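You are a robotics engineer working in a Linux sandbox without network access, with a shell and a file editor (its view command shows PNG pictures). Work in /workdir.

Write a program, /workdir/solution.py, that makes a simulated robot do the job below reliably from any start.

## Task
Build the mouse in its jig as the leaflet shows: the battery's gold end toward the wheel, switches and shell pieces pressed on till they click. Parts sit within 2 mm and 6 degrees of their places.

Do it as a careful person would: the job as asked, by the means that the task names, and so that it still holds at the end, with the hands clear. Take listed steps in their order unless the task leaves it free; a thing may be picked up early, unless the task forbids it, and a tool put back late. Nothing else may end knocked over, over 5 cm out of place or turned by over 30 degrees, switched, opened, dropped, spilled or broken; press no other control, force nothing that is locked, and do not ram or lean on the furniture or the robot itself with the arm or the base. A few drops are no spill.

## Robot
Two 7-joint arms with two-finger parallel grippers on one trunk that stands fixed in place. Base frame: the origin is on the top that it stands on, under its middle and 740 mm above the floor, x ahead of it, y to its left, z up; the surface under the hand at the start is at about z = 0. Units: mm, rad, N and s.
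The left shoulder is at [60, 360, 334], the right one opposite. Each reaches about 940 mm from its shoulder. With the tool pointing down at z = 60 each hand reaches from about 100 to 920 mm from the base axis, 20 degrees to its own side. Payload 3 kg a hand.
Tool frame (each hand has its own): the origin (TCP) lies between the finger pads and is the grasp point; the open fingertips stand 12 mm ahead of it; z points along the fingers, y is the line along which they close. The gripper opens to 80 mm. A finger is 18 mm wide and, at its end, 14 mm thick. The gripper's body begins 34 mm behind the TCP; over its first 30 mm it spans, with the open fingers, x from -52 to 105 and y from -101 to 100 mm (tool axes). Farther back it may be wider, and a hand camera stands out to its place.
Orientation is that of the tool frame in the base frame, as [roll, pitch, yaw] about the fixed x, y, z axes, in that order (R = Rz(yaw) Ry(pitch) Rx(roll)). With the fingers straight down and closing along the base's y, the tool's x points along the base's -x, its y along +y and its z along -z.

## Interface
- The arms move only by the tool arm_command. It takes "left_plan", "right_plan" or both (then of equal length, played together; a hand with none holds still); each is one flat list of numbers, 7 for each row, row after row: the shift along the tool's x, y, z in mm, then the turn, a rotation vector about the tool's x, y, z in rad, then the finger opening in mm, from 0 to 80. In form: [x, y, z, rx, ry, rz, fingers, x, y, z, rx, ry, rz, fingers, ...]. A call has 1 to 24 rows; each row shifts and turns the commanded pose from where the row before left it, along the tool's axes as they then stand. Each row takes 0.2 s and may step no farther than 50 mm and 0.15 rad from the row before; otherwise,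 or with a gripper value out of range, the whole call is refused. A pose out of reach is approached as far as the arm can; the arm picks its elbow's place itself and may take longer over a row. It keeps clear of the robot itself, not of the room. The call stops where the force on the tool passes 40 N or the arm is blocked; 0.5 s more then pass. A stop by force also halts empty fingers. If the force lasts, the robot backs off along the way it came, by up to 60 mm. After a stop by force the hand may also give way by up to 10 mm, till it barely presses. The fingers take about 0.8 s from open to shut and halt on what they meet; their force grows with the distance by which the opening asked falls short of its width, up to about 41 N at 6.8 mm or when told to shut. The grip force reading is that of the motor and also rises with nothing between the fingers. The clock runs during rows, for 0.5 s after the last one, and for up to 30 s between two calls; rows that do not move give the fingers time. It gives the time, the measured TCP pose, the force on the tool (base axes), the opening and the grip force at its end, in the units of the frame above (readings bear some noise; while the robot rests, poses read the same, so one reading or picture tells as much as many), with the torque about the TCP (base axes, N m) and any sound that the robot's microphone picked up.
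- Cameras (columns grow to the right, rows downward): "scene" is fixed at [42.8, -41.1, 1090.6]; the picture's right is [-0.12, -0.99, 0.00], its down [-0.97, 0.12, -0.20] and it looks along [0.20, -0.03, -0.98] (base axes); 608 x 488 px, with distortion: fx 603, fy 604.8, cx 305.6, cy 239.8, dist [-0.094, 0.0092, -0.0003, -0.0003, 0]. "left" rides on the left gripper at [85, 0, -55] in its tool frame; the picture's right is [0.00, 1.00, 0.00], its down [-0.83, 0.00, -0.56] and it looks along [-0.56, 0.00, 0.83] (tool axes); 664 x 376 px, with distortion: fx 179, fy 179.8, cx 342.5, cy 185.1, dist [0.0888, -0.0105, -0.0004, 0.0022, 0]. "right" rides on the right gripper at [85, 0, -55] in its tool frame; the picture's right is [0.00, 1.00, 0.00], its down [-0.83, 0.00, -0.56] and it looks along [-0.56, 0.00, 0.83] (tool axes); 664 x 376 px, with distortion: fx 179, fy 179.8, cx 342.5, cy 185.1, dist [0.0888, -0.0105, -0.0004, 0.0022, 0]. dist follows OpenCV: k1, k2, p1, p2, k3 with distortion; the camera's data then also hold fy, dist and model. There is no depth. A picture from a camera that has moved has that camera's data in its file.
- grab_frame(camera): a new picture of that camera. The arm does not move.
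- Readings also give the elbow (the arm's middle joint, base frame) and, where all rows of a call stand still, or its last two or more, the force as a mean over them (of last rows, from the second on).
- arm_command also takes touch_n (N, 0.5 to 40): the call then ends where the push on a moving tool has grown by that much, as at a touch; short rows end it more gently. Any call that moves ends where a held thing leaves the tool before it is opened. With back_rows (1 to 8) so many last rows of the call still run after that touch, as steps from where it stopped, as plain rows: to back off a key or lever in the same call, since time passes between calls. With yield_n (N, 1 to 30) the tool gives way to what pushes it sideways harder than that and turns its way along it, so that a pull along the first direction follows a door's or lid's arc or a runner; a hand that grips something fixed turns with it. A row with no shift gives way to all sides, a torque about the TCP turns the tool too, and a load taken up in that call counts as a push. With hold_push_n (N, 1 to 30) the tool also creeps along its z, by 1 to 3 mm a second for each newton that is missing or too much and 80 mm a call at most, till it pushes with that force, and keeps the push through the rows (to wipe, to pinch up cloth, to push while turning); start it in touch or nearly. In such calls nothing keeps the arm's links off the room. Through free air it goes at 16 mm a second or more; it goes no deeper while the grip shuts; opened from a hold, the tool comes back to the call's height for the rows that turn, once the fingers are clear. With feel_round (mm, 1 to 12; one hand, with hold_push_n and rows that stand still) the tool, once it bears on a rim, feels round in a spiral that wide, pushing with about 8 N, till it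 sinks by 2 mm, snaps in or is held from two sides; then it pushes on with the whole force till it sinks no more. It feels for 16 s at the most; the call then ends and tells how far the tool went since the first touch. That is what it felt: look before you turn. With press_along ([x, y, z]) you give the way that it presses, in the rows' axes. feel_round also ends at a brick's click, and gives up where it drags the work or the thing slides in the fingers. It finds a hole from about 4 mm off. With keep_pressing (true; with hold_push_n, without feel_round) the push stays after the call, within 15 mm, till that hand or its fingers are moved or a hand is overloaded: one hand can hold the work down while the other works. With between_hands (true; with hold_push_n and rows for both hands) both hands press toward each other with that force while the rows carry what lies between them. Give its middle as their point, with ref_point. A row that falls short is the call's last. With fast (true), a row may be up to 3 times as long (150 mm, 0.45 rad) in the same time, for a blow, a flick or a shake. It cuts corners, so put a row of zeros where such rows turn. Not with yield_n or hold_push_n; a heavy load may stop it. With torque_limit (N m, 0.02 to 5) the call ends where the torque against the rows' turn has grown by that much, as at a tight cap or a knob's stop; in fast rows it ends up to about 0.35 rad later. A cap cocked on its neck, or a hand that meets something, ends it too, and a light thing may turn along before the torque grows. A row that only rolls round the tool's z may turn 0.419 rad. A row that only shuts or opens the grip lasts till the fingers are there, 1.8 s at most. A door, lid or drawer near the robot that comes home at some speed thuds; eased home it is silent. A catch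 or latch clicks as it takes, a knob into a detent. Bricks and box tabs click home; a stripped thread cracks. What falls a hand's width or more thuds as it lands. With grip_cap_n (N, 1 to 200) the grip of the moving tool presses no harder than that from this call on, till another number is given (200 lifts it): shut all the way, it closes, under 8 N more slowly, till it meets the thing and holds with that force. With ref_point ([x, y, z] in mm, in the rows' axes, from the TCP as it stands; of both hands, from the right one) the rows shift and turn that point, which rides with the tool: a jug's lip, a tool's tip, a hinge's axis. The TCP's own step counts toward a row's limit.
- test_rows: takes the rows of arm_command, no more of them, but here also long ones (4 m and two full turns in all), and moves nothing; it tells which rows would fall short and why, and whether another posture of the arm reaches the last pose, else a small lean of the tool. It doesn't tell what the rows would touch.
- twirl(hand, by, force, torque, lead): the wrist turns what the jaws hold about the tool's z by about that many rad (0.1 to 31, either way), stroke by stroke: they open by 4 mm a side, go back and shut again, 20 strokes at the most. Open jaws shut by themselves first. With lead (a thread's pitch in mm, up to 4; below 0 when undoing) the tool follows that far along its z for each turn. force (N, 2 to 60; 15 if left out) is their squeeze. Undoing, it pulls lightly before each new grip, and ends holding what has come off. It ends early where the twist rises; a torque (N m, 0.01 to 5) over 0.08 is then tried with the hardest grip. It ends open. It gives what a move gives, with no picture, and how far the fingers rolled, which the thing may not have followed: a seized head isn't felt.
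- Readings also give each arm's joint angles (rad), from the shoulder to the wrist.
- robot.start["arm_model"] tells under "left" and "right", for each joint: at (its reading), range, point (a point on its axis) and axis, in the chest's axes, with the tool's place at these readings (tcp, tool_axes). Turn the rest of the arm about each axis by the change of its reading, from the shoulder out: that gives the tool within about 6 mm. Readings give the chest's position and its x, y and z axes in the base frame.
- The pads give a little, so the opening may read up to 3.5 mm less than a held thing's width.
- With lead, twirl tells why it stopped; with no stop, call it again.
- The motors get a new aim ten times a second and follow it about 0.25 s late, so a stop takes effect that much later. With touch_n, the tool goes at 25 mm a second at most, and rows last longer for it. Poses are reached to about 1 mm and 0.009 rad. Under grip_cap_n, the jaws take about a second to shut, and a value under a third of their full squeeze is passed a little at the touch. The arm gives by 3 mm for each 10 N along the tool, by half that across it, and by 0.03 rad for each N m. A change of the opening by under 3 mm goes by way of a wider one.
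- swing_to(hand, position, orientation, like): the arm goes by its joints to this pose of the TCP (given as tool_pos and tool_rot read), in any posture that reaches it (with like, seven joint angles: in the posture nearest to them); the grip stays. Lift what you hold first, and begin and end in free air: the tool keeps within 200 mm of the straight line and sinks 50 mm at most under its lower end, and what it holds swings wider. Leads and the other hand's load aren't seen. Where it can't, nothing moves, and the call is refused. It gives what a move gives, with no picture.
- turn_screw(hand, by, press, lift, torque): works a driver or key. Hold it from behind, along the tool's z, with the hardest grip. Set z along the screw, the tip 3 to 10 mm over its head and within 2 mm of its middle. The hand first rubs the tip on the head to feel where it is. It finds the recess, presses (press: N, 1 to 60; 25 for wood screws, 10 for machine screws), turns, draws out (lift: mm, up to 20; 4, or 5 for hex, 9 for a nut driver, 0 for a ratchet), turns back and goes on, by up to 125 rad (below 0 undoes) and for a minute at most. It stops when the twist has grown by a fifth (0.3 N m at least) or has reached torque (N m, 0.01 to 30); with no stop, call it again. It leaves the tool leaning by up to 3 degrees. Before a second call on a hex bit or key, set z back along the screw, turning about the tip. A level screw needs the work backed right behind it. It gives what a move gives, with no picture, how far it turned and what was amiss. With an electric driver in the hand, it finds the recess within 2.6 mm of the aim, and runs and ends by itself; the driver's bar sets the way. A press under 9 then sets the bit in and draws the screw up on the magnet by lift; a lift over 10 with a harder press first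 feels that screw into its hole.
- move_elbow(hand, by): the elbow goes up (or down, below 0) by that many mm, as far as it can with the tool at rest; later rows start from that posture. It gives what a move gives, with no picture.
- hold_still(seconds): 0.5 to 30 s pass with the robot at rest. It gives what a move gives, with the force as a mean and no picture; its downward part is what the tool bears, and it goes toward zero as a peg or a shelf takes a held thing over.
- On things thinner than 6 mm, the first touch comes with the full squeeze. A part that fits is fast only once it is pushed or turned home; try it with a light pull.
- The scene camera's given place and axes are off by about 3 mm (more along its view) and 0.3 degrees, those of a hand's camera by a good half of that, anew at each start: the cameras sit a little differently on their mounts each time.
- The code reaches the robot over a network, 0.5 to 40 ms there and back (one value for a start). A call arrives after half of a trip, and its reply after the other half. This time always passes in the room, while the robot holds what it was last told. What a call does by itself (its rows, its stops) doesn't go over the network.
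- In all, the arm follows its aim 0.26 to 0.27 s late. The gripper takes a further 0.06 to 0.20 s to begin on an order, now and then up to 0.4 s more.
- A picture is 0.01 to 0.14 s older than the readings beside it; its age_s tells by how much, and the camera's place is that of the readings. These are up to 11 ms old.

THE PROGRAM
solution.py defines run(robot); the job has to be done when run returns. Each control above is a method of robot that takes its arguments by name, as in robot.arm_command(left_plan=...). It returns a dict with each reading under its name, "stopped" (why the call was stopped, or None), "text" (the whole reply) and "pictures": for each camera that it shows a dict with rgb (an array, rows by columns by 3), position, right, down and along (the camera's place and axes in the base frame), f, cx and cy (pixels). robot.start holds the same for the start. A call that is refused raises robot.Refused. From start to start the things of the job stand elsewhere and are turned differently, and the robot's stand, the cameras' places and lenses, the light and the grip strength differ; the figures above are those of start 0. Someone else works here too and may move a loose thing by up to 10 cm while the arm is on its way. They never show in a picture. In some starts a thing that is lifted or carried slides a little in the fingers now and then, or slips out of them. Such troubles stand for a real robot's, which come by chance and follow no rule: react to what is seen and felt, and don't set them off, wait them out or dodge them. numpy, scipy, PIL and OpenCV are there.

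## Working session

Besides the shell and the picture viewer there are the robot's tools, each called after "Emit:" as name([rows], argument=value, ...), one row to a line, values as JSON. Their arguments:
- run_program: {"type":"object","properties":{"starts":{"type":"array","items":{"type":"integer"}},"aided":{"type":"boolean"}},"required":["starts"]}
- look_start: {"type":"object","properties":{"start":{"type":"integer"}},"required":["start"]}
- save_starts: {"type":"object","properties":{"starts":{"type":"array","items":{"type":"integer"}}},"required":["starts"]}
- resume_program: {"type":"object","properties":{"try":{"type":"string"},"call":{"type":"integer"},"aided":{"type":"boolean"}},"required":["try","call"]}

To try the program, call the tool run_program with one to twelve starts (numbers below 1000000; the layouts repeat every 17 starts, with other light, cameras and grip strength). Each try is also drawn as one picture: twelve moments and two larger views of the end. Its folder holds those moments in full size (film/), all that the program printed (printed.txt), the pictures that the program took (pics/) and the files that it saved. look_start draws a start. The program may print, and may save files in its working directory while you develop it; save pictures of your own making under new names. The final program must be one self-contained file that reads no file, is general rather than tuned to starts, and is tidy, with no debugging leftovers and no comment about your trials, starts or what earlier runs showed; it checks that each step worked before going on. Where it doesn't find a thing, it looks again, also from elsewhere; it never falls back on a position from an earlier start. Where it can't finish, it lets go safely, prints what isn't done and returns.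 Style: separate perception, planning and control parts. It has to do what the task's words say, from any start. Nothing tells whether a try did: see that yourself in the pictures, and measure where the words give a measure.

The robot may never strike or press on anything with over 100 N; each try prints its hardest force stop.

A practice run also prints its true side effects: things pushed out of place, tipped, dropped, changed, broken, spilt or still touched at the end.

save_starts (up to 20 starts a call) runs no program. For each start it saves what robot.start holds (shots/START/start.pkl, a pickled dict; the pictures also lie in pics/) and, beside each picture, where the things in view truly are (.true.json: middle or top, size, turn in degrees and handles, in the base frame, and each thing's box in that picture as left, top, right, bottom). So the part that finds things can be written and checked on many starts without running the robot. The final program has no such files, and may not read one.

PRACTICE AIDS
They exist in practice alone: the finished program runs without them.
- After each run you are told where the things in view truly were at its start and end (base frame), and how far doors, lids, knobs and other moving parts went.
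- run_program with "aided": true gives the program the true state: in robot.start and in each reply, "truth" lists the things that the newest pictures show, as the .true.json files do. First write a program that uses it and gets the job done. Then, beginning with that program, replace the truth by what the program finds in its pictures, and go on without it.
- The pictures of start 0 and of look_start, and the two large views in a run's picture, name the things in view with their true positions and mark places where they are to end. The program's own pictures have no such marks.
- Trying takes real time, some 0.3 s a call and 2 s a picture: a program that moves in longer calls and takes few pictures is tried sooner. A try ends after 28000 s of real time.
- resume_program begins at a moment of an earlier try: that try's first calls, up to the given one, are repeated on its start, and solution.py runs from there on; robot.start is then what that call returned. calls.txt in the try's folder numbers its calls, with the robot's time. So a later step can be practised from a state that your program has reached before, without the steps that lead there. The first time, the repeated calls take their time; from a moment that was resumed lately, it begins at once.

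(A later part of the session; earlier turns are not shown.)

Emit:
run_program(starts=[163,164,165,166,167,168,169,170], aided=true)

```text
start 163: the program ran to its end; ended at 1167 s after 646 calls; force stops 0; side effects: ms left is still touched; picture: runs/046_start163/film.png
truly, at the start (base frame, mm): sensor lens middle [305.0, 186.0, 20.0], turned -19.0 degrees; mouse circuit board middle [363.0, 220.0, 21.0], turned -105.0 degrees; steel weight middle [255.0, -208.0, 19.0], turned -88.0 degrees; steel weight middle [125.0, 1.0, 7.0], turned -61.0 degrees; scroll wheel middle [255.0, 50.0, 26.0], turned -90.0 degrees; mouse battery middle [404.0, -127.0, 19.0], turned 101.0 degrees; nose strip middle [305.0, -324.0, 16.0], turned -23.0 degrees; orange speed key middle [346.0, -62.0, 16.0], turned -131.0 degrees; left mouse button middle [264.0, 263.0, 20.0], turned -131.0 degrees; right mouse button middle [359.0, -200.0, 20.0], turned 59.0 degrees; teal palm cover middle [410.0, -25.0, 28.0], turned -146.0 degrees; mouse leaflet middle [577.0, -55.0, 133.0], turned -89.0 degrees; brown work board middle [300.0, -35.0, 15.0], turned -90.0 degrees; grey mouse base middle [250.0, -35.0, 19.0], turned -90.0 degrees
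truly, at the end (base frame, mm): sensor lens middle [305.0, 186.0, 20.0], turned -19.0 degrees; mouse circuit board middle [363.0, 220.0, 21.0], turned -105.0 degrees; steel weight middle [255.0, -208.0, 19.0], turned -88.0 degrees; steel weight middle [125.0, 1.0, 7.0], turned -61.0 degrees; scroll wheel middle [255.0, 50.0, 26.0], turned -90.0 degrees; mouse battery middle [404.0, -127.0, 19.0], turned 101.0 degrees; red microswitch middle [398.0, 87.0, 17.0], turned -4.0 degrees; orange speed key middle [418.0, -106.0, 16.0], turned 54.0 degrees; left mouse button middle [342.0, 37.0, 157.0], turned 28.0 degrees; right mouse button middle [359.0, -200.0, 20.0], turned 59.0 degrees; teal palm cover middle [408.0, -27.0, 28.0], turned -151.0 degrees; brown work board middle [300.0, -35.0, 15.0], turned -90.0 degrees; grey mouse base middle [250.0, -35.0, 19.0], turned -90.0 degrees; mouse leaflet middle [577.0, -55.0, 133.0], turned -89.0 degrees
!! 236 it slipped out of the fingers
!! 309 it slipped out of the fingers
!! 368 it slipped out of the fingers
!! 447 it slipped out of the fingers
!! 568 it slipped out of the fingers
KeyError: 'dev limit'
641 [1314s cpu 280s 412M]

start 164: the program ran to its end; ended at 1099 s after 645 calls; force stops 0; side effects: none; picture: runs/046_start164/film.png
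truly, at the start (base frame, mm): sensor lens middle [122.0, -46.0, 8.0], turned -137.0 degrees; mouse circuit board middle [242.0, 272.0, 21.0], turned -165.0 degrees; steel weight middle [416.0, 18.0, 19.0], turned 75.0 degrees; steel weight middle [101.0, -2.0, 7.0], turned -140.0 degrees; scroll wheel middle [255.0, 50.0, 26.0], turned -90.0 degrees; mouse battery middle [162.0, 192.0, 19.0], turned -59.0 degrees; red microswitch middle [141.0, -154.0, 17.0], turned -102.0 degrees; nose strip middle [366.0, 21.0, 16.0], turned 171.0 degrees; orange speed key middle [406.0, -91.0, 16.0], turned -145.0 degrees; left mouse button middle [346.0, -201.0, 20.0], turned -49.0 degrees; right mouse button middle [335.0, -87.0, 20.0], turned -76.0 degrees; teal palm cover middle [333.0, 235.0, 28.0], turned -136.0 degrees; mouse leaflet middle [578.0, -57.0, 133.0], turned -90.0 degrees; brown work board middle [300.0, -35.0, 15.0], turned -90.0 degrees
truly, at the end (base frame, mm): sensor lens middle [122.0, -46.0, 8.0], turned -137.0 degrees; steel weight middle [416.0, 18.0, 19.0], turned 75.0 degrees; steel weight middle [101.0, -2.0, 7.0], turned -140.0 degrees; scroll wheel middle [255.0, 50.0, 26.0], turned -90.0 degrees; mouse battery middle [162.0, 192.0, 19.0], turned -59.0 degrees; red microswitch middle [141.0, -154.0, 17.0], turned -102.0 degrees; nose strip middle [351.0, -89.0, 25.0], turned 25.0 degrees; orange speed key middle [406.0, -91.0, 16.0], turned -145.0 degrees; left mouse button middle [356.0, 36.0, 20.0], turned 58.0 degrees; right mouse button middle [334.0, -87.0, 20.0], turned -77.0 degrees; teal palm cover middle [333.0, 235.0, 28.0], turned -136.0 degrees; grey mouse base middle [250.0, -35.0, 19.0], turned -90.0 degrees; brown work board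 middle [300.0, -35.0, 15.0], turned -90.0 degrees; mouse leaflet middle [578.0, -57.0, 133.0], turned -90.0 degrees
!! 403 it is no longer where it was seen
KeyError: 'dev limit'
641 [1080s cpu 194s 624M]

start 165: the program ran to its end; ended at 959 s after 527 calls; force stops 0; side effects: ms left is still touched; picture: runs/046_start165/film.png
truly, at the start (base frame, mm): sensor lens middle [385.0, -224.0, 20.0], turned -85.0 degrees; mouse circuit board middle [449.0, -22.0, 21.0], turned 170.0 degrees; steel weight middle [335.0, -122.0, 19.0], turned 129.0 degrees; steel weight middle [210.0, -266.0, 19.0], turned -4.0 degrees; scroll wheel middle [305.0, 50.0, 26.0], turned -90.0 degrees; mouse battery middle [374.0, -288.0, 19.0], turned -153.0 degrees; red microswitch middle [382.0, -10.0, 17.0], turned -93.0 degrees; red microswitch middle [372.0, 138.0, 17.0], turned -166.0 degrees; nose strip middle [146.0, -128.0, 4.0], turned 54.0 degrees; orange speed key middle [155.0, -24.0, 2.0], turned -156.0 degrees; left mouse button middle [486.0, 121.0, 20.0], turned -1.0 degrees; right mouse button middle [209.0, 71.0, 20.0], turned 44.0 degrees; teal palm cover middle [260.0, 232.0, 28.0], turned 101.0 degrees; mouse leaflet middle [625.0, -35.0, 133.0], turned -90.0 degrees; brown work board middle [350.0, -35.0, 15.0], turned -90.0 degrees; grey mouse base middle [300.0, -35.0, 19.0], turned -90.0 degrees
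truly, at the end (base frame, mm): sensor lens middle [385.0, -224.0, 20.0], turned -85.0 degrees; mouse circuit board middle [449.0, -22.0, 21.0], turned 170.0 degrees; steel weight middle [335.0, -122.0, 19.0], turned 129.0 degrees; steel weight middle [210.0, -266.0, 19.0], turned -4.0 degrees; scroll wheel middle [305.0, 50.0, 26.0], turned -90.0 degrees; mouse battery middle [374.0, -288.0, 19.0], turned -153.0 degrees; red microswitch middle [382.0, -10.0, 17.0], turned -93.0 degrees; red microswitch middle [372.0, 138.0, 17.0], turned -166.0 degrees; nose strip middle [146.0, -128.0, 4.0], turned 54.0 degrees; orange speed key middle [155.0, -24.0, 2.0], turned -156.0 degrees; left mouse button middle [329.0, -18.0, 106.0], turned -89.0 degrees; right mouse button middle [209.0, 71.0, 20.0], turned 44.0 degrees; teal palm cover middle [260.0, 232.0, 28.0], turned 101.0 degrees; grey mouse base middle [300.0, -35.0, 19.0], turned -90.0 degrees; brown work board middle [350.0, -35.0, 15.0], turned -90.0 degrees; mouse leaflet middle [625.0, -35.0, 133.0], turned -90.0 degrees
!! 321 the left arm stopped on its way: out of reach
!! 327 it slipped out of the fingers
!! 351 it slipped out of the fingers
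!! 390 it slipped out of the fingers
!! 451 it slipped out of the fingers
lib.Setback: it slid in the fingers
519 [1049s cpu 204s 483M]

start 166: the program ran to its end; ended at 1121 s after 606 calls; force stops 0; side effects: none; picture: runs/046_start166/film.png
truly, at the start (base frame, mm): sensor lens middle [320.0, -256.0, 20.0], turned 101.0 degrees; mouse circuit board middle [113.0, 16.0, 9.0], turned -58.0 degrees; steel weight middle [395.0, -130.0, 19.0], turned 52.0 degrees; steel weight middle [226.0, -340.0, 19.0], turned 158.0 degrees; scroll wheel middle [255.0, 50.0, 26.0], turned -90.0 degrees; mouse battery middle [225.0, 78.0, 19.0], turned 167.0 degrees; red microswitch middle [133.0, -55.0, 5.0], turned 41.0 degrees; red microswitch middle [96.0, 181.0, 5.0], turned -143.0 degrees; nose strip middle [364.0, -106.0, 16.0], turned -88.0 degrees; orange speed key middle [204.0, -190.0, 16.0], turned -128.0 degrees; left mouse button middle [346.0, 220.0, 20.0], turned 121.0 degrees; right mouse button middle [118.0, -130.0, 21.0], turned -74.0 degrees; teal palm cover middle [363.0, -52.0, 28.0], turned 93.0 degrees; mouse leaflet middle [585.0, -22.0, 133.0], turned -90.0 degrees; brown work board middle [300.0, -35.0, 15.0], turned -90.0 degrees; grey mouse base middle [250.0, -35.0, 19.0], turned -90.0 degrees
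truly, at the end (base frame, mm): sensor lens middle [320.0, -256.0, 20.0], turned 101.0 degrees; mouse circuit board middle [113.0, 16.0, 9.0], turned -58.0 degrees; steel weight middle [395.0, -130.0, 19.0], turned 52.0 degrees; steel weight middle [226.0, -340.0, 19.0], turned 158.0 degrees; scroll wheel middle [255.0, 50.0, 26.0], turned -90.0 degrees; mouse battery middle [225.0, 78.0, 19.0], turned 167.0 degrees; red microswitch middle [133.0, -55.0, 5.0], turned 41.0 degrees; red microswitch middle [96.0, 181.0, 5.0], turned -143.0 degrees; nose strip middle [359.0, -215.0, 16.0], turned -1.0 degrees; orange speed key middle [204.0, -190.0, 16.0], turned -128.0 degrees; left mouse button middle [341.0, 121.0, 20.0], turned -141.0 degrees; right mouse button middle [118.0, -130.0, 21.0], turned -74.0 degrees; teal palm cover middle [363.0, -52.0, 28.0], turned 93.0 degrees; brown work board middle [300.0, -35.0, 15.0], turned -90.0 degrees; grey mouse base middle [250.0, -35.0, 19.0], turned -90.0 degrees; mouse leaflet middle [585.0, -22.0, 133.0], turned -90.0 degrees
  DROPPED
601 [1122s cpu 243s 551M]

start 167: the program ran to its end; ended at 1134 s after 652 calls; force stops 0; side effects: none; picture: runs/046_start167/film.png
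truly, at the start (base frame, mm): sensor lens middle [253.0, -324.0, 20.0], turned 23.0 degrees; mouse circuit board middle [375.0, 161.0, 21.0], turned 106.0 degrees; steel weight middle [108.0, -13.0, 7.0], turned 7.0 degrees; steel weight middle [307.0, -19.0, 19.0], turned 136.0 degrees; scroll wheel middle [255.0, 0.0, 26.0], turned -90.0 degrees; mouse battery middle [393.0, -183.0, 19.0], turned 20.0 degrees; red microswitch middle [214.0, -277.0, 17.0], turned 96.0 degrees; red microswitch middle [215.0, 219.0, 17.0], turned 168.0 degrees; nose strip middle [175.0, -211.0, 16.0], turned -46.0 degrees; orange speed key middle [343.0, -118.0, 16.0], turned -173.0 degrees; left mouse button middle [347.0, -66.0, 20.0], turned -167.0 degrees; right mouse button middle [384.0, 84.0, 20.0], turned 6.0 degrees; teal palm cover middle [161.0, 90.0, 27.0], turned 79.0 degrees; mouse leaflet middle [575.0, -85.0, 133.0], turned -90.0 degrees; brown work board middle [300.0, -85.0, 15.0], turned -90.0 degrees; grey mouse base middle [250.0, -85.0, 19.0], turned -90.0 degrees
truly, at the end (base frame, mm): sensor lens middle [253.0, -324.0, 20.0], turned 23.0 degrees; mouse circuit board middle [375.0, 161.0, 21.0], turned 106.0 degrees; steel weight middle [108.0, -13.0, 7.0], turned 7.0 degrees; steel weight middle [307.0, -19.0, 19.0], turned 136.0 degrees; scroll wheel middle [255.0, 0.0, 26.0], turned -90.0 degrees; mouse battery middle [393.0, -183.0, 19.0], turned 20.0 degrees; red microswitch middle [214.0, -277.0, 17.0], turned 96.0 degrees; red microswitch middle [215.0, 219.0, 17.0], turned 168.0 degrees; nose strip middle [360.0, -77.0, 16.0], turned -179.0 degrees; orange speed key middle [343.0, -118.0, 16.0], turned -173.0 degrees; left mouse button middle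 [382.0, -16.0, 20.0], turned 46.0 degrees; right mouse button middle [384.0, 84.0, 20.0], turned 6.0 degrees; teal palm cover middle [161.0, 90.0, 27.0], turned 79.0 degrees; brown work board middle [300.0, -85.0, 15.0], turned -90.0 degrees; grey mouse base middle [250.0, -85.0, 19.0], turned -90.0 degrees; mouse leaflet middle [575.0, -85.0, 133.0], turned -90.0 degrees
!! 187 it slipped out of the fingers
!! 234 the other hand missed it
!! 240 it slipped out of the fingers
!! 303 it slid in the fingers
!! 388 it slipped out of the fingers
!! 515 the right arm stopped on its way: out of reach
!! 583 it is no longer where it was seen
!! 620 the fingers missed it
KeyError: 'dev limit'
641 [1130s cpu 165s 397M]

start 168: the program ran to its end; ended at 1078 s after 601 calls; force stops 0; side effects: none; picture: runs/046_start168/film.png
truly, at the start (base frame, mm): sensor lens middle [394.0, -76.0, 20.0], turned -156.0 degrees; mouse circuit board middle [408.0, -145.0, 21.0], turned -93.0 degrees; scroll wheel middle [255.0, 50.0, 26.0], turned -90.0 degrees; mouse battery middle [423.0, 12.0, 19.0], turned 80.0 degrees; red microswitch middle [409.0, 47.0, 17.0], turned -156.0 degrees; nose strip middle [371.0, 37.0, 16.0], turned -29.0 degrees; left mouse button middle [89.0, -94.0, 8.0], turned 100.0 degrees; right mouse button middle [265.0, -98.0, 20.0], turned -5.0 degrees; teal palm cover middle [361.0, 167.0, 28.0], turned 41.0 degrees; mouse leaflet middle [575.0, -35.0, 133.0], turned -90.0 degrees; brown work board middle [300.0, -35.0, 15.0], turned -90.0 degrees; grey mouse base middle [250.0, -35.0, 19.0], turned -90.0 degrees
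truly, at the end (base frame, mm): sensor lens middle [394.0, -76.0, 20.0], turned -156.0 degrees; mouse circuit board middle [408.0, -145.0, 21.0], turned -93.0 degrees; steel weight middle [340.0, -233.0, 19.0], turned 135.0 degrees; scroll wheel middle [255.0, 50.0, 26.0], turned -90.0 degrees; mouse battery middle [423.0, 12.0, 19.0], turned 80.0 degrees; red microswitch middle [409.0, 47.0, 17.0], turned -156.0 degrees; nose strip middle [344.0, -120.0, 16.0], turned 122.0 degrees; left mouse button middle [366.0, -5.0, 20.0], turned 53.0 degrees; right mouse button middle [265.0, -98.0, 20.0], turned -5.0 degrees; teal palm cover middle [361.0, 167.0, 28.0], turned 41.0 degrees; brown work board middle [300.0, -35.0, 15.0], turned -90.0 degrees; grey mouse base middle [250.0, -35.0, 19.0], turned -90.0 degrees; mouse leaflet middle [575.0, -35.0, 133.0], turned -90.0 degrees
!! 405 it slipped out of the fingers
!! 524 it is no longer where it was seen
!! 578 it is no longer where it was seen
  DROPPED
598 [1137s cpu 249s 400M]

start 169: the program ran to its end; ended at 1121 s after 649 calls; force stops 0; side effects: none; picture: runs/046_start169/film.png
truly, at the start (base frame, mm): sensor lens middle [304.0, -76.0, 20.0], turned 130.0 degrees; mouse circuit board middle [466.0, 204.0, 21.0], turned 115.0 degrees; steel weight middle [304.0, -147.0, 19.0], turned 17.0 degrees; steel weight middle [225.0, -214.0, 19.0], turned -153.0 degrees; scroll wheel middle [305.0, 100.0, 26.0], turned -90.0 degrees; mouse battery middle [168.0, 221.0, 7.0], turned -1.0 degrees; red microswitch middle [389.0, 169.0, 17.0], turned 146.0 degrees; nose strip middle [282.0, 65.0, 16.0], turned -40.0 degrees; orange speed key middle [420.0, -212.0, 16.0], turned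 -109.0 degrees; left mouse button middle [372.0, 271.0, 20.0], turned -96.0 degrees; right mouse button middle [515.0, 85.0, 19.0], turned -175.0 degrees; teal palm cover middle [440.0, -1.0, 28.0], turned -10.0 degrees; mouse leaflet middle [625.0, 15.0, 133.0], turned -90.0 degrees; brown work board middle [350.0, 15.0, 15.0], turned -90.0 degrees; grey mouse base middle [300.0, 15.0, 19.0], turned -90.0 degrees
truly, at the end (base frame, mm): sensor lens middle [304.0, -76.0, 20.0], turned 130.0 degrees; mouse circuit board middle [466.0, 204.0, 21.0], turned 115.0 degrees; steel weight middle [347.0, -60.0, 19.0], turned -75.0 degrees; steel weight middle [225.0, -214.0, 19.0], turned -153.0 degrees; scroll wheel middle [305.0, 100.0, 26.0], turned -90.0 degrees; mouse battery middle [168.0, 221.0, 7.0], turned -1.0 degrees; nose strip middle [369.0, -146.0, 17.0], turned 75.0 degrees; orange speed key middle [420.0, -212.0, 16.0], turned -109.0 degrees; left mouse button middle [443.0, -153.0, 20.0], turned -26.0 degrees; right mouse button middle [515.0, 85.0, 19.0], turned -175.0 degrees; teal palm cover middle [440.0, -1.0, 28.0], turned -10.0 degrees; brown work board middle [350.0, 15.0, 15.0], turned -90.0 degrees; grey mouse base middle [300.0, 15.0, 19.0], turned -90.0 degrees; mouse leaflet middle [625.0, 15.0, 133.0], turned -90.0 degrees
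!! 182 it slipped out of the fingers
!! 388 it slipped out of the fingers
!! 595 it slipped out of the fingers
KeyError: 'dev limit'
641 [1253s cpu 264s 473M]

start 170: the program ran to its end; ended at 1137 s after 647 calls; force stops 0; side effects: none; picture: runs/046_start170/film.png
truly, at the start (base frame, mm): sensor lens middle [142.0, 33.0, 20.0], turned 146.0 degrees; mouse circuit board middle [415.0, -176.0, 21.0], turned -88.0 degrees; steel weight middle [311.0, 14.0, 19.0], turned -19.0 degrees; steel weight middle [361.0, -124.0, 19.0], turned 52.0 degrees; scroll wheel middle [255.0, 0.0, 26.0], turned -90.0 degrees; mouse battery middle [387.0, -58.0, 19.0], turned 100.0 degrees; red microswitch middle [264.0, 168.0, 17.0], turned 39.0 degrees; red microswitch middle [300.0, -158.0, 17.0], turned -9.0 degrees; nose strip middle [265.0, -382.0, 16.0], turned 124.0 degrees; orange speed key middle [318.0, -325.0, 16.0], turned -18.0 degrees; left mouse button middle [341.0, 38.0, 23.0], turned 69.0 degrees; right mouse button middle [119.0, -235.0, 8.0], turned 24.0 degrees; teal palm cover middle [110.0, 141.0, 21.0], turned 94.0 degrees; mouse leaflet middle [574.0, -50.0, 133.0], turned -90.0 degrees; brown work board middle [300.0, -85.0, 15.0], turned -90.0 degrees; grey mouse base middle [250.0, -85.0, 19.0], turned -90.0 degrees
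truly, at the end (base frame, mm): sensor lens middle [142.0, 33.0, 20.0], turned 146.0 degrees; mouse circuit board middle [415.0, -176.0, 21.0], turned -88.0 degrees; steel weight middle [311.0, 14.0, 19.0], turned -19.0 degrees; steel weight middle [361.0, -124.0, 19.0], turned 52.0 degrees; scroll wheel middle [255.0, 0.0, 26.0], turned -90.0 degrees; mouse battery middle [387.0, -58.0, 19.0], turned 100.0 degrees; red microswitch middle [264.0, 168.0, 17.0], turned 39.0 degrees; red microswitch middle [300.0, -158.0, 17.0], turned -9.0 degrees; nose strip middle [328.0, 73.0, 23.0], turned -112.0 degrees; orange speed key middle [318.0, -325.0, 16.0], turned -18.0 degrees; left mouse button middle [332.0, 84.0, 21.0], turned 169.0 degrees; right mouse button middle [119.0, -235.0, 8.0], turned 24.0 degrees; teal palm cover middle [110.0, 141.0, 21.0], turned 94.0 degrees
!! 216 it slipped out of the fingers
!! 283 it slipped out of the fingers
KeyError: 'dev limit'
641 [1269s cpu 271s 439M]
```

```bash
cd /workdir && cat ot.sh; ./ot.sh 046_start163 100 640 | cut -c1-190 | head -150
```

```text
#!/bin/bash
# ot.sh RUN from to : lines of out.txt between step headers with call numbers in [from,to)
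awk -v a=$2 -v b=$3 '/^[0-9]+ /{n=$1} n>=a && n<b' runs/$1/out.txt | sed "/^Traceback/,\$d" | grep -v "REFUSED\|plunger\|^Trying\|in its place\.$" | sed -E 's/\[[0-9]+s cpu [0-9]+s\]//; s/ +/ /g; s/\[ /[/g; s/ \]/]/g; s/array//g' | cut -c1-170
123 left button [236s cpu 49s 345M]
 again 0.99 0.21 cost 3.8
 grasp right [0.25 0.06 -0.04] [0.1 -0.2 -0.2] width 8.7 of 10.0 [-0.6 0.5 0.5] 0
 held 3 [0.25 0.37 0.57] [2.7 0.2 0.4] 100 0.86 8.7
 held 1 [-0.03 0.08 0.03] [-0.1 -0. -0.2] 128 0.83 8.7
 held 2 [-0.38 0.05 0.29] [-0.1 -0.6 -0.3] 111 0.88 8.7
 grasp left [0.11 -0.32 0.67] [0.2 0.1 -0.2] width 54.2 of 56.0 [-0.1 0. -0.6] 0
 held 3 [-0.36 -0. 0.07] [0.4 0.7 0.2] 102 0.86 54.1
 held 1 [-0.25 0.15 0.26] [-0.4 0.5 -0.2] 76 0.81 54.1
 held 1 [-0.24 -0.04 0.71] [0.2 1.7 -1.1] 74 0.8 53.9
 READY [-20.81 32.32 22.72] [34.4 175.9 0.5]
 laid 182 [360. 135. 32.] [-0.05 0.08 -0.63] [-0.2 -0. 0.1] [-0. 0.09 1.]
 examined 191 [360. 135. 32.] 1018 2 False ('left button', ([341.5, 121.8, 20.2]), 1.02)
191 left button [334s cpu 59s 345M]
 review 197 [-0.01 -0.15 0.05] [0.2 -0.2 -0.] 0.94
 again 0.97 0.11 cost 3.7
 grasp right [0.13 0.04 0.05] [-0. -0.1 -0.2] width 9.1 of 10.0 [0. 0.4 1.2] 0
 held 3 [-0.17 0.28 1.54] [1.7 0.3 -0.1] 91 0.76 9.1
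 held 1 [-0.14 0.23 -0.01] [1.6 0.7 0.7] 105 0.66 9.1
 held 2 [-0.46 0.09 0.98] [-1.2 -5.1 0.5] 115 0.89 9.1
 grasp left [-0.23 0.2 -0.16] [-0. 0.2 0.2] width 54.3 of 56.0 [-0.3 1.4 -1.5] 0
!! 236 it slipped out of the fingers 
236 left button [394s cpu 64s 345M]
 board 238 [-0.08 0.32 0.] [-0. 0. 0.1] 1.61
 examined 250 [444. -72. 16.] 127 3 True None
 examined 259 [424. -48. 16.] 101 3 True ('left button', ([439.1, -53.9, 22.3]), 0.66)
 again 0.89 0.24 cost 3.5
 grasp left [-0.14 -0. 0.38] [0.1 0.2 -0.] width 37.5 of 39.4 [0.3 0.2 0.9] 1.2
 laid 272 [360. 135. 23.] [0.32 -0.33 -0.82] [0. 0.1 0.1] [-0.9 0.24 0.37]
 examined 282 [360. 135. 23.] 1112 2 False ('left button', ([360.1, 134.4, 22.]), 1.18)
 again 1.18 0.41 cost 6.1
 grasp right [0.29 -0.34 0.65] [0.2 0.1 -0.] width 53.4 of 56.0 [-0.6 -0.1 -0.4] 1.2
 held 3 [-0.51 -0.06 0.09] [-0.7 -0.7 -3.7] 116 0.93 53.4
 held 1 [0.12 0.27 0.] [0.3 -0.2 -0.1] 95 1.03 53.4
!! 309 it slipped out of the fingers 
309 left button [616s cpu 149s 401M]
 board 311 [-0.13 0.64 0.] [-0. 0. 0.] 1.8
 examined 322 [201. 14. 25.] 992 3 True ('left button', ([200.1, 12.1, 19.5]), 0.75)
 again 0.58 0.52 cost 6.2
 grasp left [0.02 0.39 0.47] [0. 0. -0.1] width 37.0 of 37.3 [0.4 0.3 -0.6] 0
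 held 3 [0.05 -0.14 -0.99] [-3.6 -3.2 -1.5] 58 0.55 35.9
 held 1 [0.24 0.19 0.2] [2.4 0.3 -0.9] 59 0.41 35.9
 held 2 [0.18 -0.19 -0.11] [-1.6 2.1 0.3] 83 0.72 35.9
 grasp right [-0.03 0.38 -0.28] [0. 0.1 0.3] width 54.4 of 56.0 [0.1 -0.2 0.] 0
!! 368 it slipped out of the fingers 
368 left button [818s cpu 217s 412M]
 board 370 [-0.25 0.24 0.] [-0. 0. 0.1] 1.05
 examined 384 [270. 2. 17.] 54 3 True None
 examined 390 [393. -61. 16.] 24 2 False None
 in seat 402 [-0.81 4.28 -6.14] [4.6 -5.5 -4.7] -0.2
 in mouse 402 [-17. 26. 19.] 0.06 -0.45
 in mouse 402 [-14. 27. 28.] 0.02 -0.52
 in mouse 402 [-18. 16. 17.] 1.19 0.86
 again 1.13 0.28 cost 4.9
 grasp right [-0. 0.14 0.2] [0.2 -0.2 0.] width 8.9 of 10.0 [0. 0.2 0.2] 0
 held 3 [-0.29 -0.15 -0.95] [4.7 -0.5 0.6] 122 1.04 8.9
 held 1 [0.13 0.12 -0.04] [0.4 0.7 0.] 126 1.21 8.9
 held 2 [0.62 0.12 -0.28] [-0.8 -0.9 -0.3] 113 1.14 8.9
 grasp left [0.01 -0.11 0.15] [-0. 0.3 -0.1] width 54.4 of 56.0 [0.3 -0.6 0.5] 0
!! 447 it slipped out of the fingers 
447 left button [984s cpu 247s 412M]
 board 449 [-0.12 0.56 0.] [-0. 0. 0.] 1.61
 examined 457 [342. -73. 25.] 943 2 False ('left button', ([350.8, -76.8, 20.]), 0.93)
 again 1.11 0.18 cost 3.8
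 grasp left [0.13 -0.39 -0.11] [0.1 0. 0.2] width 8.9 of 10.0 [-1.6 -0.4 -0.1] 0
 held 3 [0.16 0.29 0.74] [1. 0.3 1.2] 114 0.93 8.9
 held 1 [0.04 0.12 -0.06] [-0.2 0.1 0.] 179 1.05 8.9
 held 2 [0.51 0.02 -0.35] [-0.3 1.5 -0.3] 125 0.94 8.9
 grasp right [-0.17 0.08 -0.41] [0.2 -0.1 -0.] width 54.2 of 56.0 [-0.3 0.3 -0.2] 0
 held 3 [-0.02 0.08 0.2] [-0. 0.2 0.6] 131 0.94 54.2
 held 1 [0.14 0.09 0.06] [0.1 0.3 -0.3] 108 0.88 54.2
 held 1 [-0.32 -0.12 -0.83] [0.1 -3. 0.4] 121 1.06 54.2
 READY [-20.69 32.35 21.21] [165.5 -31.9 44.]
 laid 510 [360. 137. 32.] [-0.2 1.59 -0.53] [0.1 0. 0.2] [0. 0.09 1.]
 examined 520 [360. 137. 32.] 828 2 False ('left button', ([375.1, 150.1, 20.]), 1.01)
520 left button [1116s cpu 261s 412M]
 review 526 [-0.22 -0.12 -0.72] [-0.1 -0.1 -0.2] 0.87
 again 0.82 1.43 cost 3.8
 grasp right [0.12 -0.02 -0.44] [-0. -0. 0.2] width 9.3 of 10.0 [0.4 0.1 0.1] 0
 held 3 [0.05 -0.2 0.16] [-3. -0.7 2.4] 86 0.87 9.3
 held 1 [-0.02 0.17 0.17] [-0.5 0. 0.7] 65 0.67 9.3
 held 2 [0.16 -0.09 -0.14] [0.5 0.9 -0.6] 76 0.79 9.3
 grasp left [-0.13 0.07 0.04] [-0.1 0.1 0.1] width 54.4 of 56.0 [0.6 -0.4 -0.1] 0
!! 568 it slipped out of the fingers 
568 left button [1195s cpu 266s 412M]
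 board 570 [-0.13 0.18 0.] [0. 0. 0.] 1.19
 examined 579 [417. -101. 19.] 141 2 False ('speed key', ([417.9, -106.3, 15.9]), 1.04)
 in seat 596 [-0.51 0.55 1.83] [5.6 6.5 -0.2] -0.21
 in mouse 596 [7. 28. 18.] 0.84 0.84
 again 0.89 0.4 cost 4.2
 grasp left [0.74 -0.2 -0.11] [0.1 -0.1 -0.1] width 9.0 of 10.0 [-0.4 -0.4 -0.2] 0
 held 3 [0.82 -0.59 2.09] [-3.1 3.5 1.6] 94 0.95 9.0
 held 1 [-0.16 -0.02 -0.22] [-0.9 0.1 1.] 84 0.76 9.0
 held 2 [-0.43 0.36 0.08] [0.6 -3.9 -2.8] 100 0.92 9.0
 grasp right [-0.32 -0.33 -0.2] [-0. -0.1 -0.2] width 53.8 of 56.0 [-0.1 -0.2 0.4] 0
```

```bash
cd /workdir && cat lg.py; for r in "222 237" "296 310" "354 369" "433 448" "556 569"; do python lg.py 046_start163 $r | cut -c1-200; echo; done
```

```text
from drv import *
import glob
run=glob.glob(f'/workdir/runs/{sys.argv[1]}*')[0].split('/')[-1]; a,b=int(sys.argv[2]),int(sys.argv[3])
L=read_log(run); n0=len(open(f'runs/{run}/calls.txt').readlines())-len(L)
for i,(n,kw,r,t) in enumerate(L,n0+1):
    if a<=i<=b and n!='grab_frame':
        h=kw.get('hand') or ('left' if 'left_plan' in kw else 'right'); R=Rotation.from_euler('xyz',r[h+'_tool_rot']).as_matrix()
        f=lambda v,d=1:'('+' '.join(f'{x:.{d}f}' for x in v)+')'
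        print(i,n[:3],h[0],'%.0fs'%r['time'],f(r[h+'_tool_pos']),'z'+f(R[:,2],2),'y'+f(R[:,1],2),'F'+f(r[h+'_contact_force'],0),'w',r[h+'_grip_width'],f(r[h+'_joint angles']) if len(sys.argv)>4 else '',(r['stopped'] or '')[20:70],r.get('heard') or '')
222 swi r 365s (279.0 -144.7 98.8) z(-0.66 -0.18 -0.73) y(-0.05 0.98 -0.19) F(-1 -0 -0) w 9.1   
223 swi r 368s (313.3 -113.8 126.9) z(-0.38 0.91 -0.15) y(0.92 0.37 -0.13) F(-1 -0 -0) w 9.1   
224 swi l 371s (318.6 -52.2 206.0) z(0.07 -0.46 -0.89) y(1.00 0.06 0.05) F(-1 -0 0) w 68.9   
225 arm l 372s (322.1 -70.0 170.2) z(0.07 -0.46 -0.89) y(1.00 0.06 0.05) F(-1 -0 1) w 61.8   
228 arm l 373s (323.6 -81.8 148.3) z(0.09 -0.53 -0.84) y(1.00 0.06 0.07) F(-0 -0 0) w 61.8   
229 swi l 374s (323.6 -81.7 144.6) z(0.09 -0.53 -0.84) y(1.00 0.06 0.07) F(1 1 -0) w 61.8   
230 swi l 375s (323.8 -86.8 134.3) z(0.09 -0.53 -0.84) y(1.00 0.06 0.07) F(0 0 0) w 61.8   
231 arm l 376s (323.5 -87.1 134.2) z(0.09 -0.53 -0.84) y(1.00 0.06 0.07) F(-0 1 -2) w 54.3   
232 arm r 377s (313.2 -113.6 126.7) z(-0.38 0.91 -0.15) y(0.92 0.37 -0.13) F(0 -0 -0) w 14.1   
233 arm r 379s (344.7 -186.2 141.6) z(-0.38 0.91 -0.15) y(0.92 0.37 -0.13) F(0 1 1) w 14.1   
235 swi r 382s (380.3 -470.3 470.2) z(0.00 0.00 -1.00) y(-0.00 1.00 0.00) F(1 -1 0) w 14.1   
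236 swi l 385s (357.5 -25.3 145.3) z(-0.27 -0.71 -0.65) y(-0.06 0.69 -0.72) F(-0 0 0) w 30.5   the held thing left the tool; the commanded pose  thud
237 swi l 388s (321.1 -35.0 79.1) z(-0.37 -0.00 -0.93) y(-0.00 1.00 -0.00) F(1 -1 -1) w 0.0   

296 swi l 554s (438.9 180.2 178.0) z(-0.01 -0.84 -0.54) y(0.15 0.53 -0.83) F(-0 0 1) w 52.6   
297 arm l 555s (437.2 107.8 133.9) z(-0.02 -0.84 -0.54) y(0.15 0.53 -0.83) F(0 0 -0) w 52.6   
299 arm l 556s (439.2 177.1 180.5) z(-0.01 -0.84 -0.54) y(0.16 0.53 -0.83) F(1 0 0) w 52.6   
300 swi l 559s (379.0 470.3 469.8) z(0.00 -0.00 -1.00) y(-0.00 1.00 -0.00) F(0 0 0) w 52.6   
301 swi r 562s (288.4 -109.0 148.0) z(-0.73 0.60 -0.31) y(-0.00 0.46 0.89) F(1 0 0) w 53.4   
302 swi l 565s (253.3 53.2 151.6) z(0.26 0.12 -0.96) y(0.96 -0.07 0.26) F(0 1 -0) w 52.6   
303 swi l 566s (164.9 -84.3 224.8) z(0.35 -0.27 -0.90) y(0.61 -0.66 0.44) F(0 -0 0) w 52.6   
304 arm l 567s (193.0 -102.7 153.6) z(0.35 -0.27 -0.90) y(0.62 -0.65 0.44) F(-1 0 0) w 52.6   
306 arm l 568s (165.1 -82.8 223.6) z(0.35 -0.27 -0.90) y(0.62 -0.65 0.44) F(-1 0 1) w 52.6   
307 swi l 571s (260.3 120.5 192.2) z(0.26 0.30 -0.92) y(0.84 0.39 0.37) F(0 -0 1) w 52.6   
308 swi l 573s (379.6 469.8 470.1) z(0.00 -0.00 -1.00) y(0.00 1.00 -0.00) F(-0 -1 -0) w 52.6   
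309 swi r 575s (284.9 -45.2 191.4) z(-0.63 0.73 -0.27) y(-0.06 0.31 0.95) F(0 -0 0) w 40.2  : the held thing left the tool; the commanded pose 
310 swi r 577s (312.9 -2.7 79.2) z(-0.34 -0.15 -0.93) y(-0.50 0.87 0.05) F(1 0 -0) w 0.3   

354 swi r 687s (323.0 -129.5 136.4) z(0.10 0.99 -0.08) y(0.97 -0.12 -0.21) F(-0 -0 0) w 62.4   
355 swi r 688s (323.2 -116.9 134.4) z(0.10 0.99 -0.08) y(0.97 -0.12 -0.21) F(-1 0 -1) w 62.4   
356 arm r 689s (323.4 -117.2 134.5) z(0.10 0.99 -0.08) y(0.97 -0.11 -0.21) F(0 -0 0) w 54.4   
357 arm l 690s (332.8 -110.8 142.7) z(-0.06 -0.87 -0.48) y(0.14 0.47 -0.87) F(1 0 0) w 40.8   
358 arm l 692s (336.4 -39.4 179.7) z(-0.06 -0.87 -0.48) y(0.15 0.47 -0.87) F(-1 -0 -1) w 40.8   
360 swi l 696s (379.6 470.5 469.9) z(0.00 -0.00 -1.00) y(-0.00 1.00 -0.00) F(-0 0 -1) w 40.8   
361 swi r 698s (274.7 -138.7 120.7) z(-0.59 0.78 -0.19) y(0.77 0.48 -0.42) F(0 -1 -0) w 54.4   
362 swi l 700s (295.4 -2.1 171.3) z(-0.15 -0.56 -0.81) y(-0.70 0.64 -0.31) F(-0 0 -0) w 40.8   
363 arm l 702s (285.0 -46.3 108.0) z(-0.15 -0.56 -0.81) y(-0.70 0.64 -0.31) F(1 -0 0) w 40.8   
365 arm l 703s (296.5 0.0 171.3) z(-0.15 -0.56 -0.81) y(-0.70 0.64 -0.31) F(0 -0 -0) w 40.8   
366 swi l 706s (379.4 470.3 470.0) z(0.00 0.00 -1.00) y(0.00 1.00 0.00) F(1 1 -0) w 40.8   
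367 swi r 708s (265.2 -142.1 108.1) z(-0.57 0.41 -0.71) y(0.31 0.91 0.28) F(-1 0 0) w 54.4   
368 arm r 712s (296.3 29.6 127.2) z(-0.24 0.62 -0.75) y(-0.97 -0.08 0.25) F(-0 0 0) w 19.1  ight hand): the held thing left the tool; the comm 
369 swi r 716s (289.0 22.1 82.2) z(-0.23 -0.25 -0.94) y(-0.86 0.50 0.08) F(1 -0 0) w 0.0   

433 arm l 833s (275.2 -89.8 173.5) z(-0.24 -0.93 -0.28) y(-0.82 0.04 0.57) F(0 0 -1) w 61.7   
434 swi l 834s (274.7 -92.9 174.4) z(-0.24 -0.93 -0.28) y(-0.82 0.04 0.57) F(0 -0 -0) w 61.7   
435 swi l 835s (271.7 -104.3 171.5) z(-0.24 -0.93 -0.28) y(-0.82 0.04 0.57) F(0 0 -0) w 61.7   
436 arm l 836s (271.7 -104.2 171.3) z(-0.24 -0.93 -0.28) y(-0.82 0.04 0.57) F(0 -1 0) w 54.4   
437 arm r 837s (276.8 -128.0 148.4) z(-0.55 0.78 -0.31) y(0.64 0.15 -0.76) F(-1 1 0) w 14.1   
438 arm r 839s (320.0 -190.7 173.6) z(-0.55 0.78 -0.31) y(0.64 0.15 -0.76) F(-0 -0 -1) w 14.1   
440 swi r 842s (380.3 -470.3 470.2) z(0.00 0.00 -1.00) y(-0.00 1.00 0.00) F(0 0 -0) w 14.1   
441 swi l 844s (287.5 -109.3 133.9) z(-0.24 -0.96 -0.14) y(-0.94 0.19 0.28) F(-0 0 0) w 54.4   
442 swi r 846s (366.1 -219.1 181.5) z(-0.46 0.37 -0.80) y(0.40 0.90 0.18) F(1 -0 0) w 14.1   
443 arm r 847s (330.2 -191.3 116.6) z(-0.46 0.37 -0.81) y(0.41 0.90 0.18) F(0 -0 -1) w 14.1   
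445 arm r 848s (366.5 -221.0 180.8) z(-0.46 0.37 -0.81) y(0.41 0.90 0.18) F(1 -0 1) w 14.1   
446 swi r 850s (379.5 -470.0 469.9) z(0.00 -0.00 -1.00) y(-0.00 1.00 -0.00) F(-1 0 -0) w 14.1   
447 swi l 853s (263.5 -108.5 155.6) z(-0.26 0.15 -0.95) y(0.00 0.99 0.16) F(-0 -0 2) w 39.6   the held thing left the tool; the commanded pose  thud
448 swi l 855s (321.6 -35.5 78.9) z(-0.38 0.00 -0.93) y(0.00 1.00 0.00) F(-0 0 -0) w 0.2   

558 arm l 1036s (290.3 -82.2 162.7) z(-0.24 -0.73 -0.64) y(0.82 0.20 -0.53) F(0 -1 0) w 62.2   
559 swi l 1037s (290.0 -83.5 160.6) z(-0.24 -0.73 -0.64) y(0.82 0.20 -0.53) F(-0 -0 0) w 62.2   
560 arm l 1038s (286.8 -92.2 153.0) z(-0.24 -0.73 -0.64) y(0.82 0.20 -0.53) F(-0 -0 0) w 62.2   
561 arm l 1040s (286.7 -92.2 153.1) z(-0.24 -0.73 -0.64) y(0.82 0.20 -0.53) F(1 -0 -0) w 54.4   
562 arm r 1041s (279.0 -121.1 154.6) z(-0.65 0.75 -0.12) y(-0.61 -0.42 0.67) F(0 0 0) w 9.3   
563 arm r 1042s (279.0 -121.1 154.5) z(-0.65 0.75 -0.12) y(-0.61 -0.42 0.67) F(-0 0 -0) w 14.0   
564 arm r 1044s (330.8 -181.2 165.3) z(-0.65 0.75 -0.12) y(-0.61 -0.42 0.67) F(-0 0 1) w 14.0   
566 swi r 1047s (380.3 -470.3 470.0) z(-0.00 -0.00 -1.00) y(0.00 1.00 -0.00) F(0 -0 -1) w 14.0   
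567 swi l 1049s (300.2 -125.8 171.7) z(-0.27 -0.31 -0.91) y(0.89 -0.43 -0.12) F(0 -0 -0) w 54.4   
568 swi l 1052s (272.5 -110.8 147.7) z(0.03 0.32 -0.95) y(0.21 -0.93 -0.31) F(0 0 -1) w 21.5   the held thing left the tool; the commanded pose  thud
569 swi l 1054s (256.7 -100.7 84.5) z(-0.09 0.29 -0.95) y(1.00 0.00 -0.09) F(-1 -0 -0) w 0.0   
```

```bash
cd /workdir && cat src/60_arm.py; sed -n 1,250p src/15_parts.py | grep -n -i "button" 
```

```text
# =============================================================================
# CONTROL: moving the arms
# =============================================================================

GRIP = 25.0
PUSH = 12.0
GENTLE = 7.0
EMPTY = 0.55


class Setback(Exception):
    """A step did not work; it may be tried again."""


class Defeat(Exception):
    """There is no use in trying again."""


def needed(plan, complaint):
    if plan is None:
        raise Setback(complaint)
    return plan


class Ear:
    """Counts how often a part has snapped home, and how often one has popped off again."""

    def __init__(self):
        self.snaps = self.pops = 0

    def hear(self, sounds):
        self.snaps += sounds.count("snap")
        self.pops += sounds.count("pop")


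class Arm:
    """One arm with its gripper and camera."""

    def __init__(self, robot, side, readings, room, ear):
        self.robot, self.side, self.readings, self.ear = robot, side, readings, ear
        self.kin = Kinematics(readings["arm_model"][side], np.array(readings["chest position"]))
        self.reach = Reach(self.kin, room)
        self.other = None
        self.aim = self.pose
        self.opening = min(80.0, self.width)
        self.camera = HandCamera()
        self.held = self.lost = None
        self.bumps = 0
        self.gentle = False

    def read(self, name):
        return np.array(self.readings[f"{self.side}_{name}"], float)

    @property
    def pose(self):
        return pose(Rotation.from_euler("xyz", self.read("tool_rot")).as_matrix(), self.read("tool_pos"))

    @property
    def joints(self):
        return self.read("joint angles")

    @property
    def width(self):
        return float(self.read("grip_width"))

    @property
    def force(self):
        return self.read("contact_force")

    @property
    def balls(self):
        return self.kin.balls(self.joints)[0]

    def call(self, control, **arguments):
        reply = getattr(self.robot, control)(**arguments)
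        self.readings.update(reply)
        self.ear.hear(str(reply.get("heard")))
        stopped = reply["stopped"] or ""
        self.bumps += any(word in stopped for word in ("passed its limit", "blocked"))
        if self.bumps > 4:
            self.bumps = 0
            raise Defeat(f"the {self.side} arm keeps meeting things")
        for arm in (self, self.other):
            if arm.held and (arm.width < EMPTY or arm is self and "left the tool" in stopped):
                arm.held, arm.lost, self.aim = None, Find(arm.held.kind, arm.pose @ arm.held.pose), self.pose
                raise Setback("it slipped out of the fingers")
        return reply

    def rows(self, targets, step):
        rows, at = [], self.aim
        for target in targets:
            shift = target[:3, 3] - at[:3, 3]
            twist = turn_vector(at[:3, :3].T @ target[:3, :3])
            count = int(max(np.linalg.norm(shift) / step, np.linalg.norm(twist) / 0.14)) + 1
            for i in range(count):
                axes = at[:3, :3] @ turn(twist * i / count)
                rows.append([*(axes.T @ shift / count), *(twist / count), self.opening])
            at = target
        return rows

    def move(self, *targets, step=45.0, rest=0, **options):
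        """Goes straight through the targets and returns why it stopped early, or None."""
        rows = self.rows(targets, step) + [[0] * 6 + [self.opening]] * rest
        self.aim = targets[-1].copy() if targets else self.aim
        for first in range(0, len(rows), 24):
            plan = [float(v) for row in rows[first:first + 24] for v in row]
            reply = self.call("arm_command", **{f"{self.side}_plan": plan}, **options)
            stopped = reply["stopped"] or ("out of reach" if "out of reach" in reply["text"] else None)
            if stopped or "hold_push_n" in options or "yield_n" in options:
                self.aim = self.pose
            if stopped:
                return stopped
        return None

    def travel(self, *targets, **options):
        stopped = self.move(*targets, **options)
        if stopped:
            self.reach.refused.append(self.joints)
            raise Setback(f"the {self.side} arm stopped on its way: {stopped}")

    def set_fingers(self, opening, force=None):
        self.opening = float(np.clip(opening, 0, 80))
        self.gentle = force == GENTLE if force else self.gentle
        self.move(rest=2, **({"grip_cap_n": force} if force else {}))

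    def release(self):
        """Stops pushing, opens a little, and opens further if the fingers have come to straddle something."""
        self.held = None
        if self.pose[2, 3] > self.aim[2, 3] + 0.4:
            self.move(shifted(self.aim, Z * (self.pose[2, 3] - self.aim[2, 3])))
        self.set_fingers(self.width + RELEASE + 1)
        if self.width > self.opening + 1:
            self.set_fingers(self.width + RELEASE)

    def swing_straight(self, joints, target):
        """Goes by the joints to a posture; where that is refused, the tool traces the same way."""
        try:
            reply = self.call("swing_to", hand=self.side, position=target[:3, 3].tolist(), like=joints.tolist(),
                              orientation=Rotation.from_matrix(target[:3, :3]).as_euler("xyz").tolist())
        except self.robot.Refused:
            between = np.linspace(self.joints, joints, 3 + int(np.abs(joints - self.joints).max() / 0.12))[1:-1]
            self.reach.refused.append(joints)
            self.travel(*self.kin.forward(between)[0], target, rest=1)
            self.reach.refused.pop()
            return
        self.aim = self.pose if reply["stopped"] else target.copy()
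        if reply["stopped"]:
            self.reach.refused.append(joints)
            raise Setback(f"the {self.side} arm stopped in a swing: {reply['stopped']}")

    def swing(self, joints, target):
        """Goes by the joints to a posture, round whatever is in the way."""
        way = self.reach.way(self.joints, joints, self.other.balls)
        if way is None:
            self.reach.refused.append(joints)
            raise Setback(f"the {self.side} arm finds no free way")
        for via in way[:-1]:
            self.swing_straight(via, self.kin.forward(via)[0][0])
        self.swing_straight(joints, target)

    def park(self):
        """Waits beside the work board, out of the other arm's way."""
        target = pose(DOWN, self.kin.shoulder * (1, 1, 0) + (320, np.sign(self.kin.shoulder[1]) * 110, 470))
        if separation(self.pose, target)[0] > 20:
            self.swing(self.reach.postures([[target]])[0][0, 0], target)

    def follow(self, approach, stages=None):
        self.swing(approach.postures[0], approach.path[0])
        if self.gentle and not self.held:
            self.set_fingers(self.opening, GRIP)
        if approach.path[1:stages]:
            self.travel(*approach.path[1:stages], rest=1)

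    def glide(self, target):
        """Goes a short way by the joints, which ends more exactly than a straight move."""
        self.swing_straight(self.kin.solve(target, [self.joints], 8, relax=False)[0][0], target)

    def shot(self):
        data = self.robot.grab_frame(camera=self.side)["pictures"][self.side]
        hands = {arm.side: (arm.width, arm.pose) for arm in (self, self.other)}
        return {**data, "side": self.side, "tool": self.pose, "hands": hands}

    def picture(self):
        return self.camera.picture(self.shot())
91:def button_shape(side):
141:def button_kind(name, side):
147:    return Kind(name, 0.62, button_shape(side), holds, rests=[unit((side * -0.94, -0.14, -0.305))])
189:LEFT_BUTTON, RIGHT_BUTTON = button_kind("left button", -1), button_kind("right button", 1)
194:SHELLS = LEFT_BUTTON, RIGHT_BUTTON, COVER
232:         Step(LEFT_BUTTON, (0, 0, 0), (-19.5, 14.5, 2.7), 11.3, 8.6, 8, clicks=True, cant=(0.09, 0, 0.02), margin=1.6),
233:         Step(RIGHT_BUTTON, (0, 0, 0), (19.5, 14.5, 2.7), 11.3, 8.6, 8, clicks=True, cant=(0.09, 0, -0.02), margin=1.6),
```

```bash
cd /workdir && cat drv.py | head -120; sed -n 88,150p src/15_parts.py
```

```text
"""dev driver"""
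from lib import *
import lib, traceback
def restore(b,run,call):
    s=pickle.load(open(f'/workdir/runs/{run}/state_{call}.pkl','rb')); F=lambda k:k and Find(KINDS[k[0]],*k[1:])
    b.bench.set_jig(s['jig']); b.bench.base=s.get('base',s['jig']); b.bench.loose=[F(k) for k in s['loose']]; b.bench.fitted={STEPS[i]:F(k) for i,k in s['fitted'].items()}
    for a,v in zip(b.arms,s['arms']): a.camera.error,a.camera.bias,a.aim,a.opening=v[:4]; a.held=F(v[4])
    b.scout.last_seen=b.bench.jig[:3,3]
def from_truth(b,truth):
    w=np.array([t for t in truth if 'wheel' in t['name']][0]['centre'])-(5,85,14)
    b.bench.set_jig(pose(MR,w))
    for t in truth:
        if t['name'] in TRUE:
            k=TRUE[t['name']]; c=np.array(t['centre']); up=min(k.rests+k.shape.rests,key=lambda u:abs(u[2]-np.cos(np.radians(t.get('tilt',0))))) if k is not BATTERY else Z
            b.bench.loose.append(Find(k,lying(k,up,0,np.r_[c[:2],b.bench.level(c)]) if k is not WHEEL else b.bench.jig@WHEEL_STAND))
def true_of(b,kind):
    return [(apply(inverse(b.bench.jig),t['centre']).round(1),t['yaw'],t.get('tilt')) for t in lib.LOG.last.get('truth') or [] if TRUE.get(t['name']) is kind]
class Fake:
    Refused=RuntimeError
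    def __init__(s,run,call):
        s.start=pickle.load(open(f'/workdir/runs/{run}/start.pkl','rb'))
        L=read_log(run); n0=len(open(f'/workdir/runs/{run}/calls.txt').readlines())-len(L)
        for n,kw,r,t in L[:call-n0]: s.start.update(r)
def offline(run,call,state):
    b=Builder(Fake(run,call)); restore(b,run,state); return b
    return Shape(solids + wheel_forks(0, 34, PLATE, STEEL))


def button_shape(side):
    rings = shell(4.95, np.array([27.85, 51.4, 31.1]), (3.04, 3.11, 2.65, 2.61), -0.1, (3.0, 1.65), cut=5.2)
    return Shape([loft(rings * (side, 1, 1), CREAM), shell_post(side * 19.5, 14.5, 10, 31, CREAM)])


def cover_shape():
    rings = shell(4.5, np.array([27.8, -60.6, 31.5]), (2.7, 2.13, 2.17, 2.6), 0.135, (3.17, 2.76))
    return Shape([loft(rings, TEAL)] + [shell_post(x, -5, 6, 32, TEAL) for x in (-19, 19)])


def nose_shape():
    share = np.linspace(0, 1, 7)
    bow = 55.5 + 0.4 * share - 2.7 * share ** 4
    outer = np.c_[bow - 5.8 * share ** 2, RIM + 19.1 * share]
    inner = np.c_[bow - 2 - 3.9 * share ** 2, RIM + 17.2 * share]
    return Shape([prism(np.r_[outer, inner[::-1]], -4.7, 4.7, DARK, 0), block(0, 49.4, 4.9, 2.9, 2.8, 21.5, DARK)])


def spins(axis, count):
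    return [pose(turn(axis * 2 * np.pi * i / count)) for i in range(count)]


@dataclass
class Hold:
    """A point between the pads, the span between them, a cost, and how far from straight above the fingers may come."""
    point: tuple
    span: tuple
    cost: float = 0.0
    swing: float = np.pi


@dataclass(eq=False)
class Kind:
    """A kind of part. Its clarity is the share of its edges that usually shows in a picture."""
    name: str
    clarity: float
    shape: Shape
    holds: list
    symmetries: list = field(default_factory=lambda: [np.eye(4)])
    round_about: np.ndarray = None
    mirrors: float = 0.1
    rests: list = field(default_factory=list)

    def colours(self):
        """The colours that make up a good share of the surface."""
        areas = np.bincount(self.shape.colours, self.shape.areas)
        return np.flatnonzero(areas > (0.35 if self.round_about is not None else 0.99) * areas.max())


def button_kind(name, side):
    holds = [Hold((side * 18.8, 14.5, 10), 10 * Y), Hold((side * 19.4, 14.5, 7.5), 10 * Y),
             Hold((side * 19.5, 14.5, 3.5), 10 * Y),
             Hold((side * 16, 22, 22.5), (side * 21.9, 0, -28.9), 2.5),
             Hold((side * 16, 30.5, 13), (side * -21, 51, 0), 0, 1.35),
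             Hold((side * 17, 30.5, 13), (side * -13, 53, 0), 0.2, 1.35)]
    return Kind(name, 0.62, button_shape(side), holds, rests=[unit((side * -0.94, -0.14, -0.305))])


BASE = Kind("base", 0.3, base_shape(), [])
```

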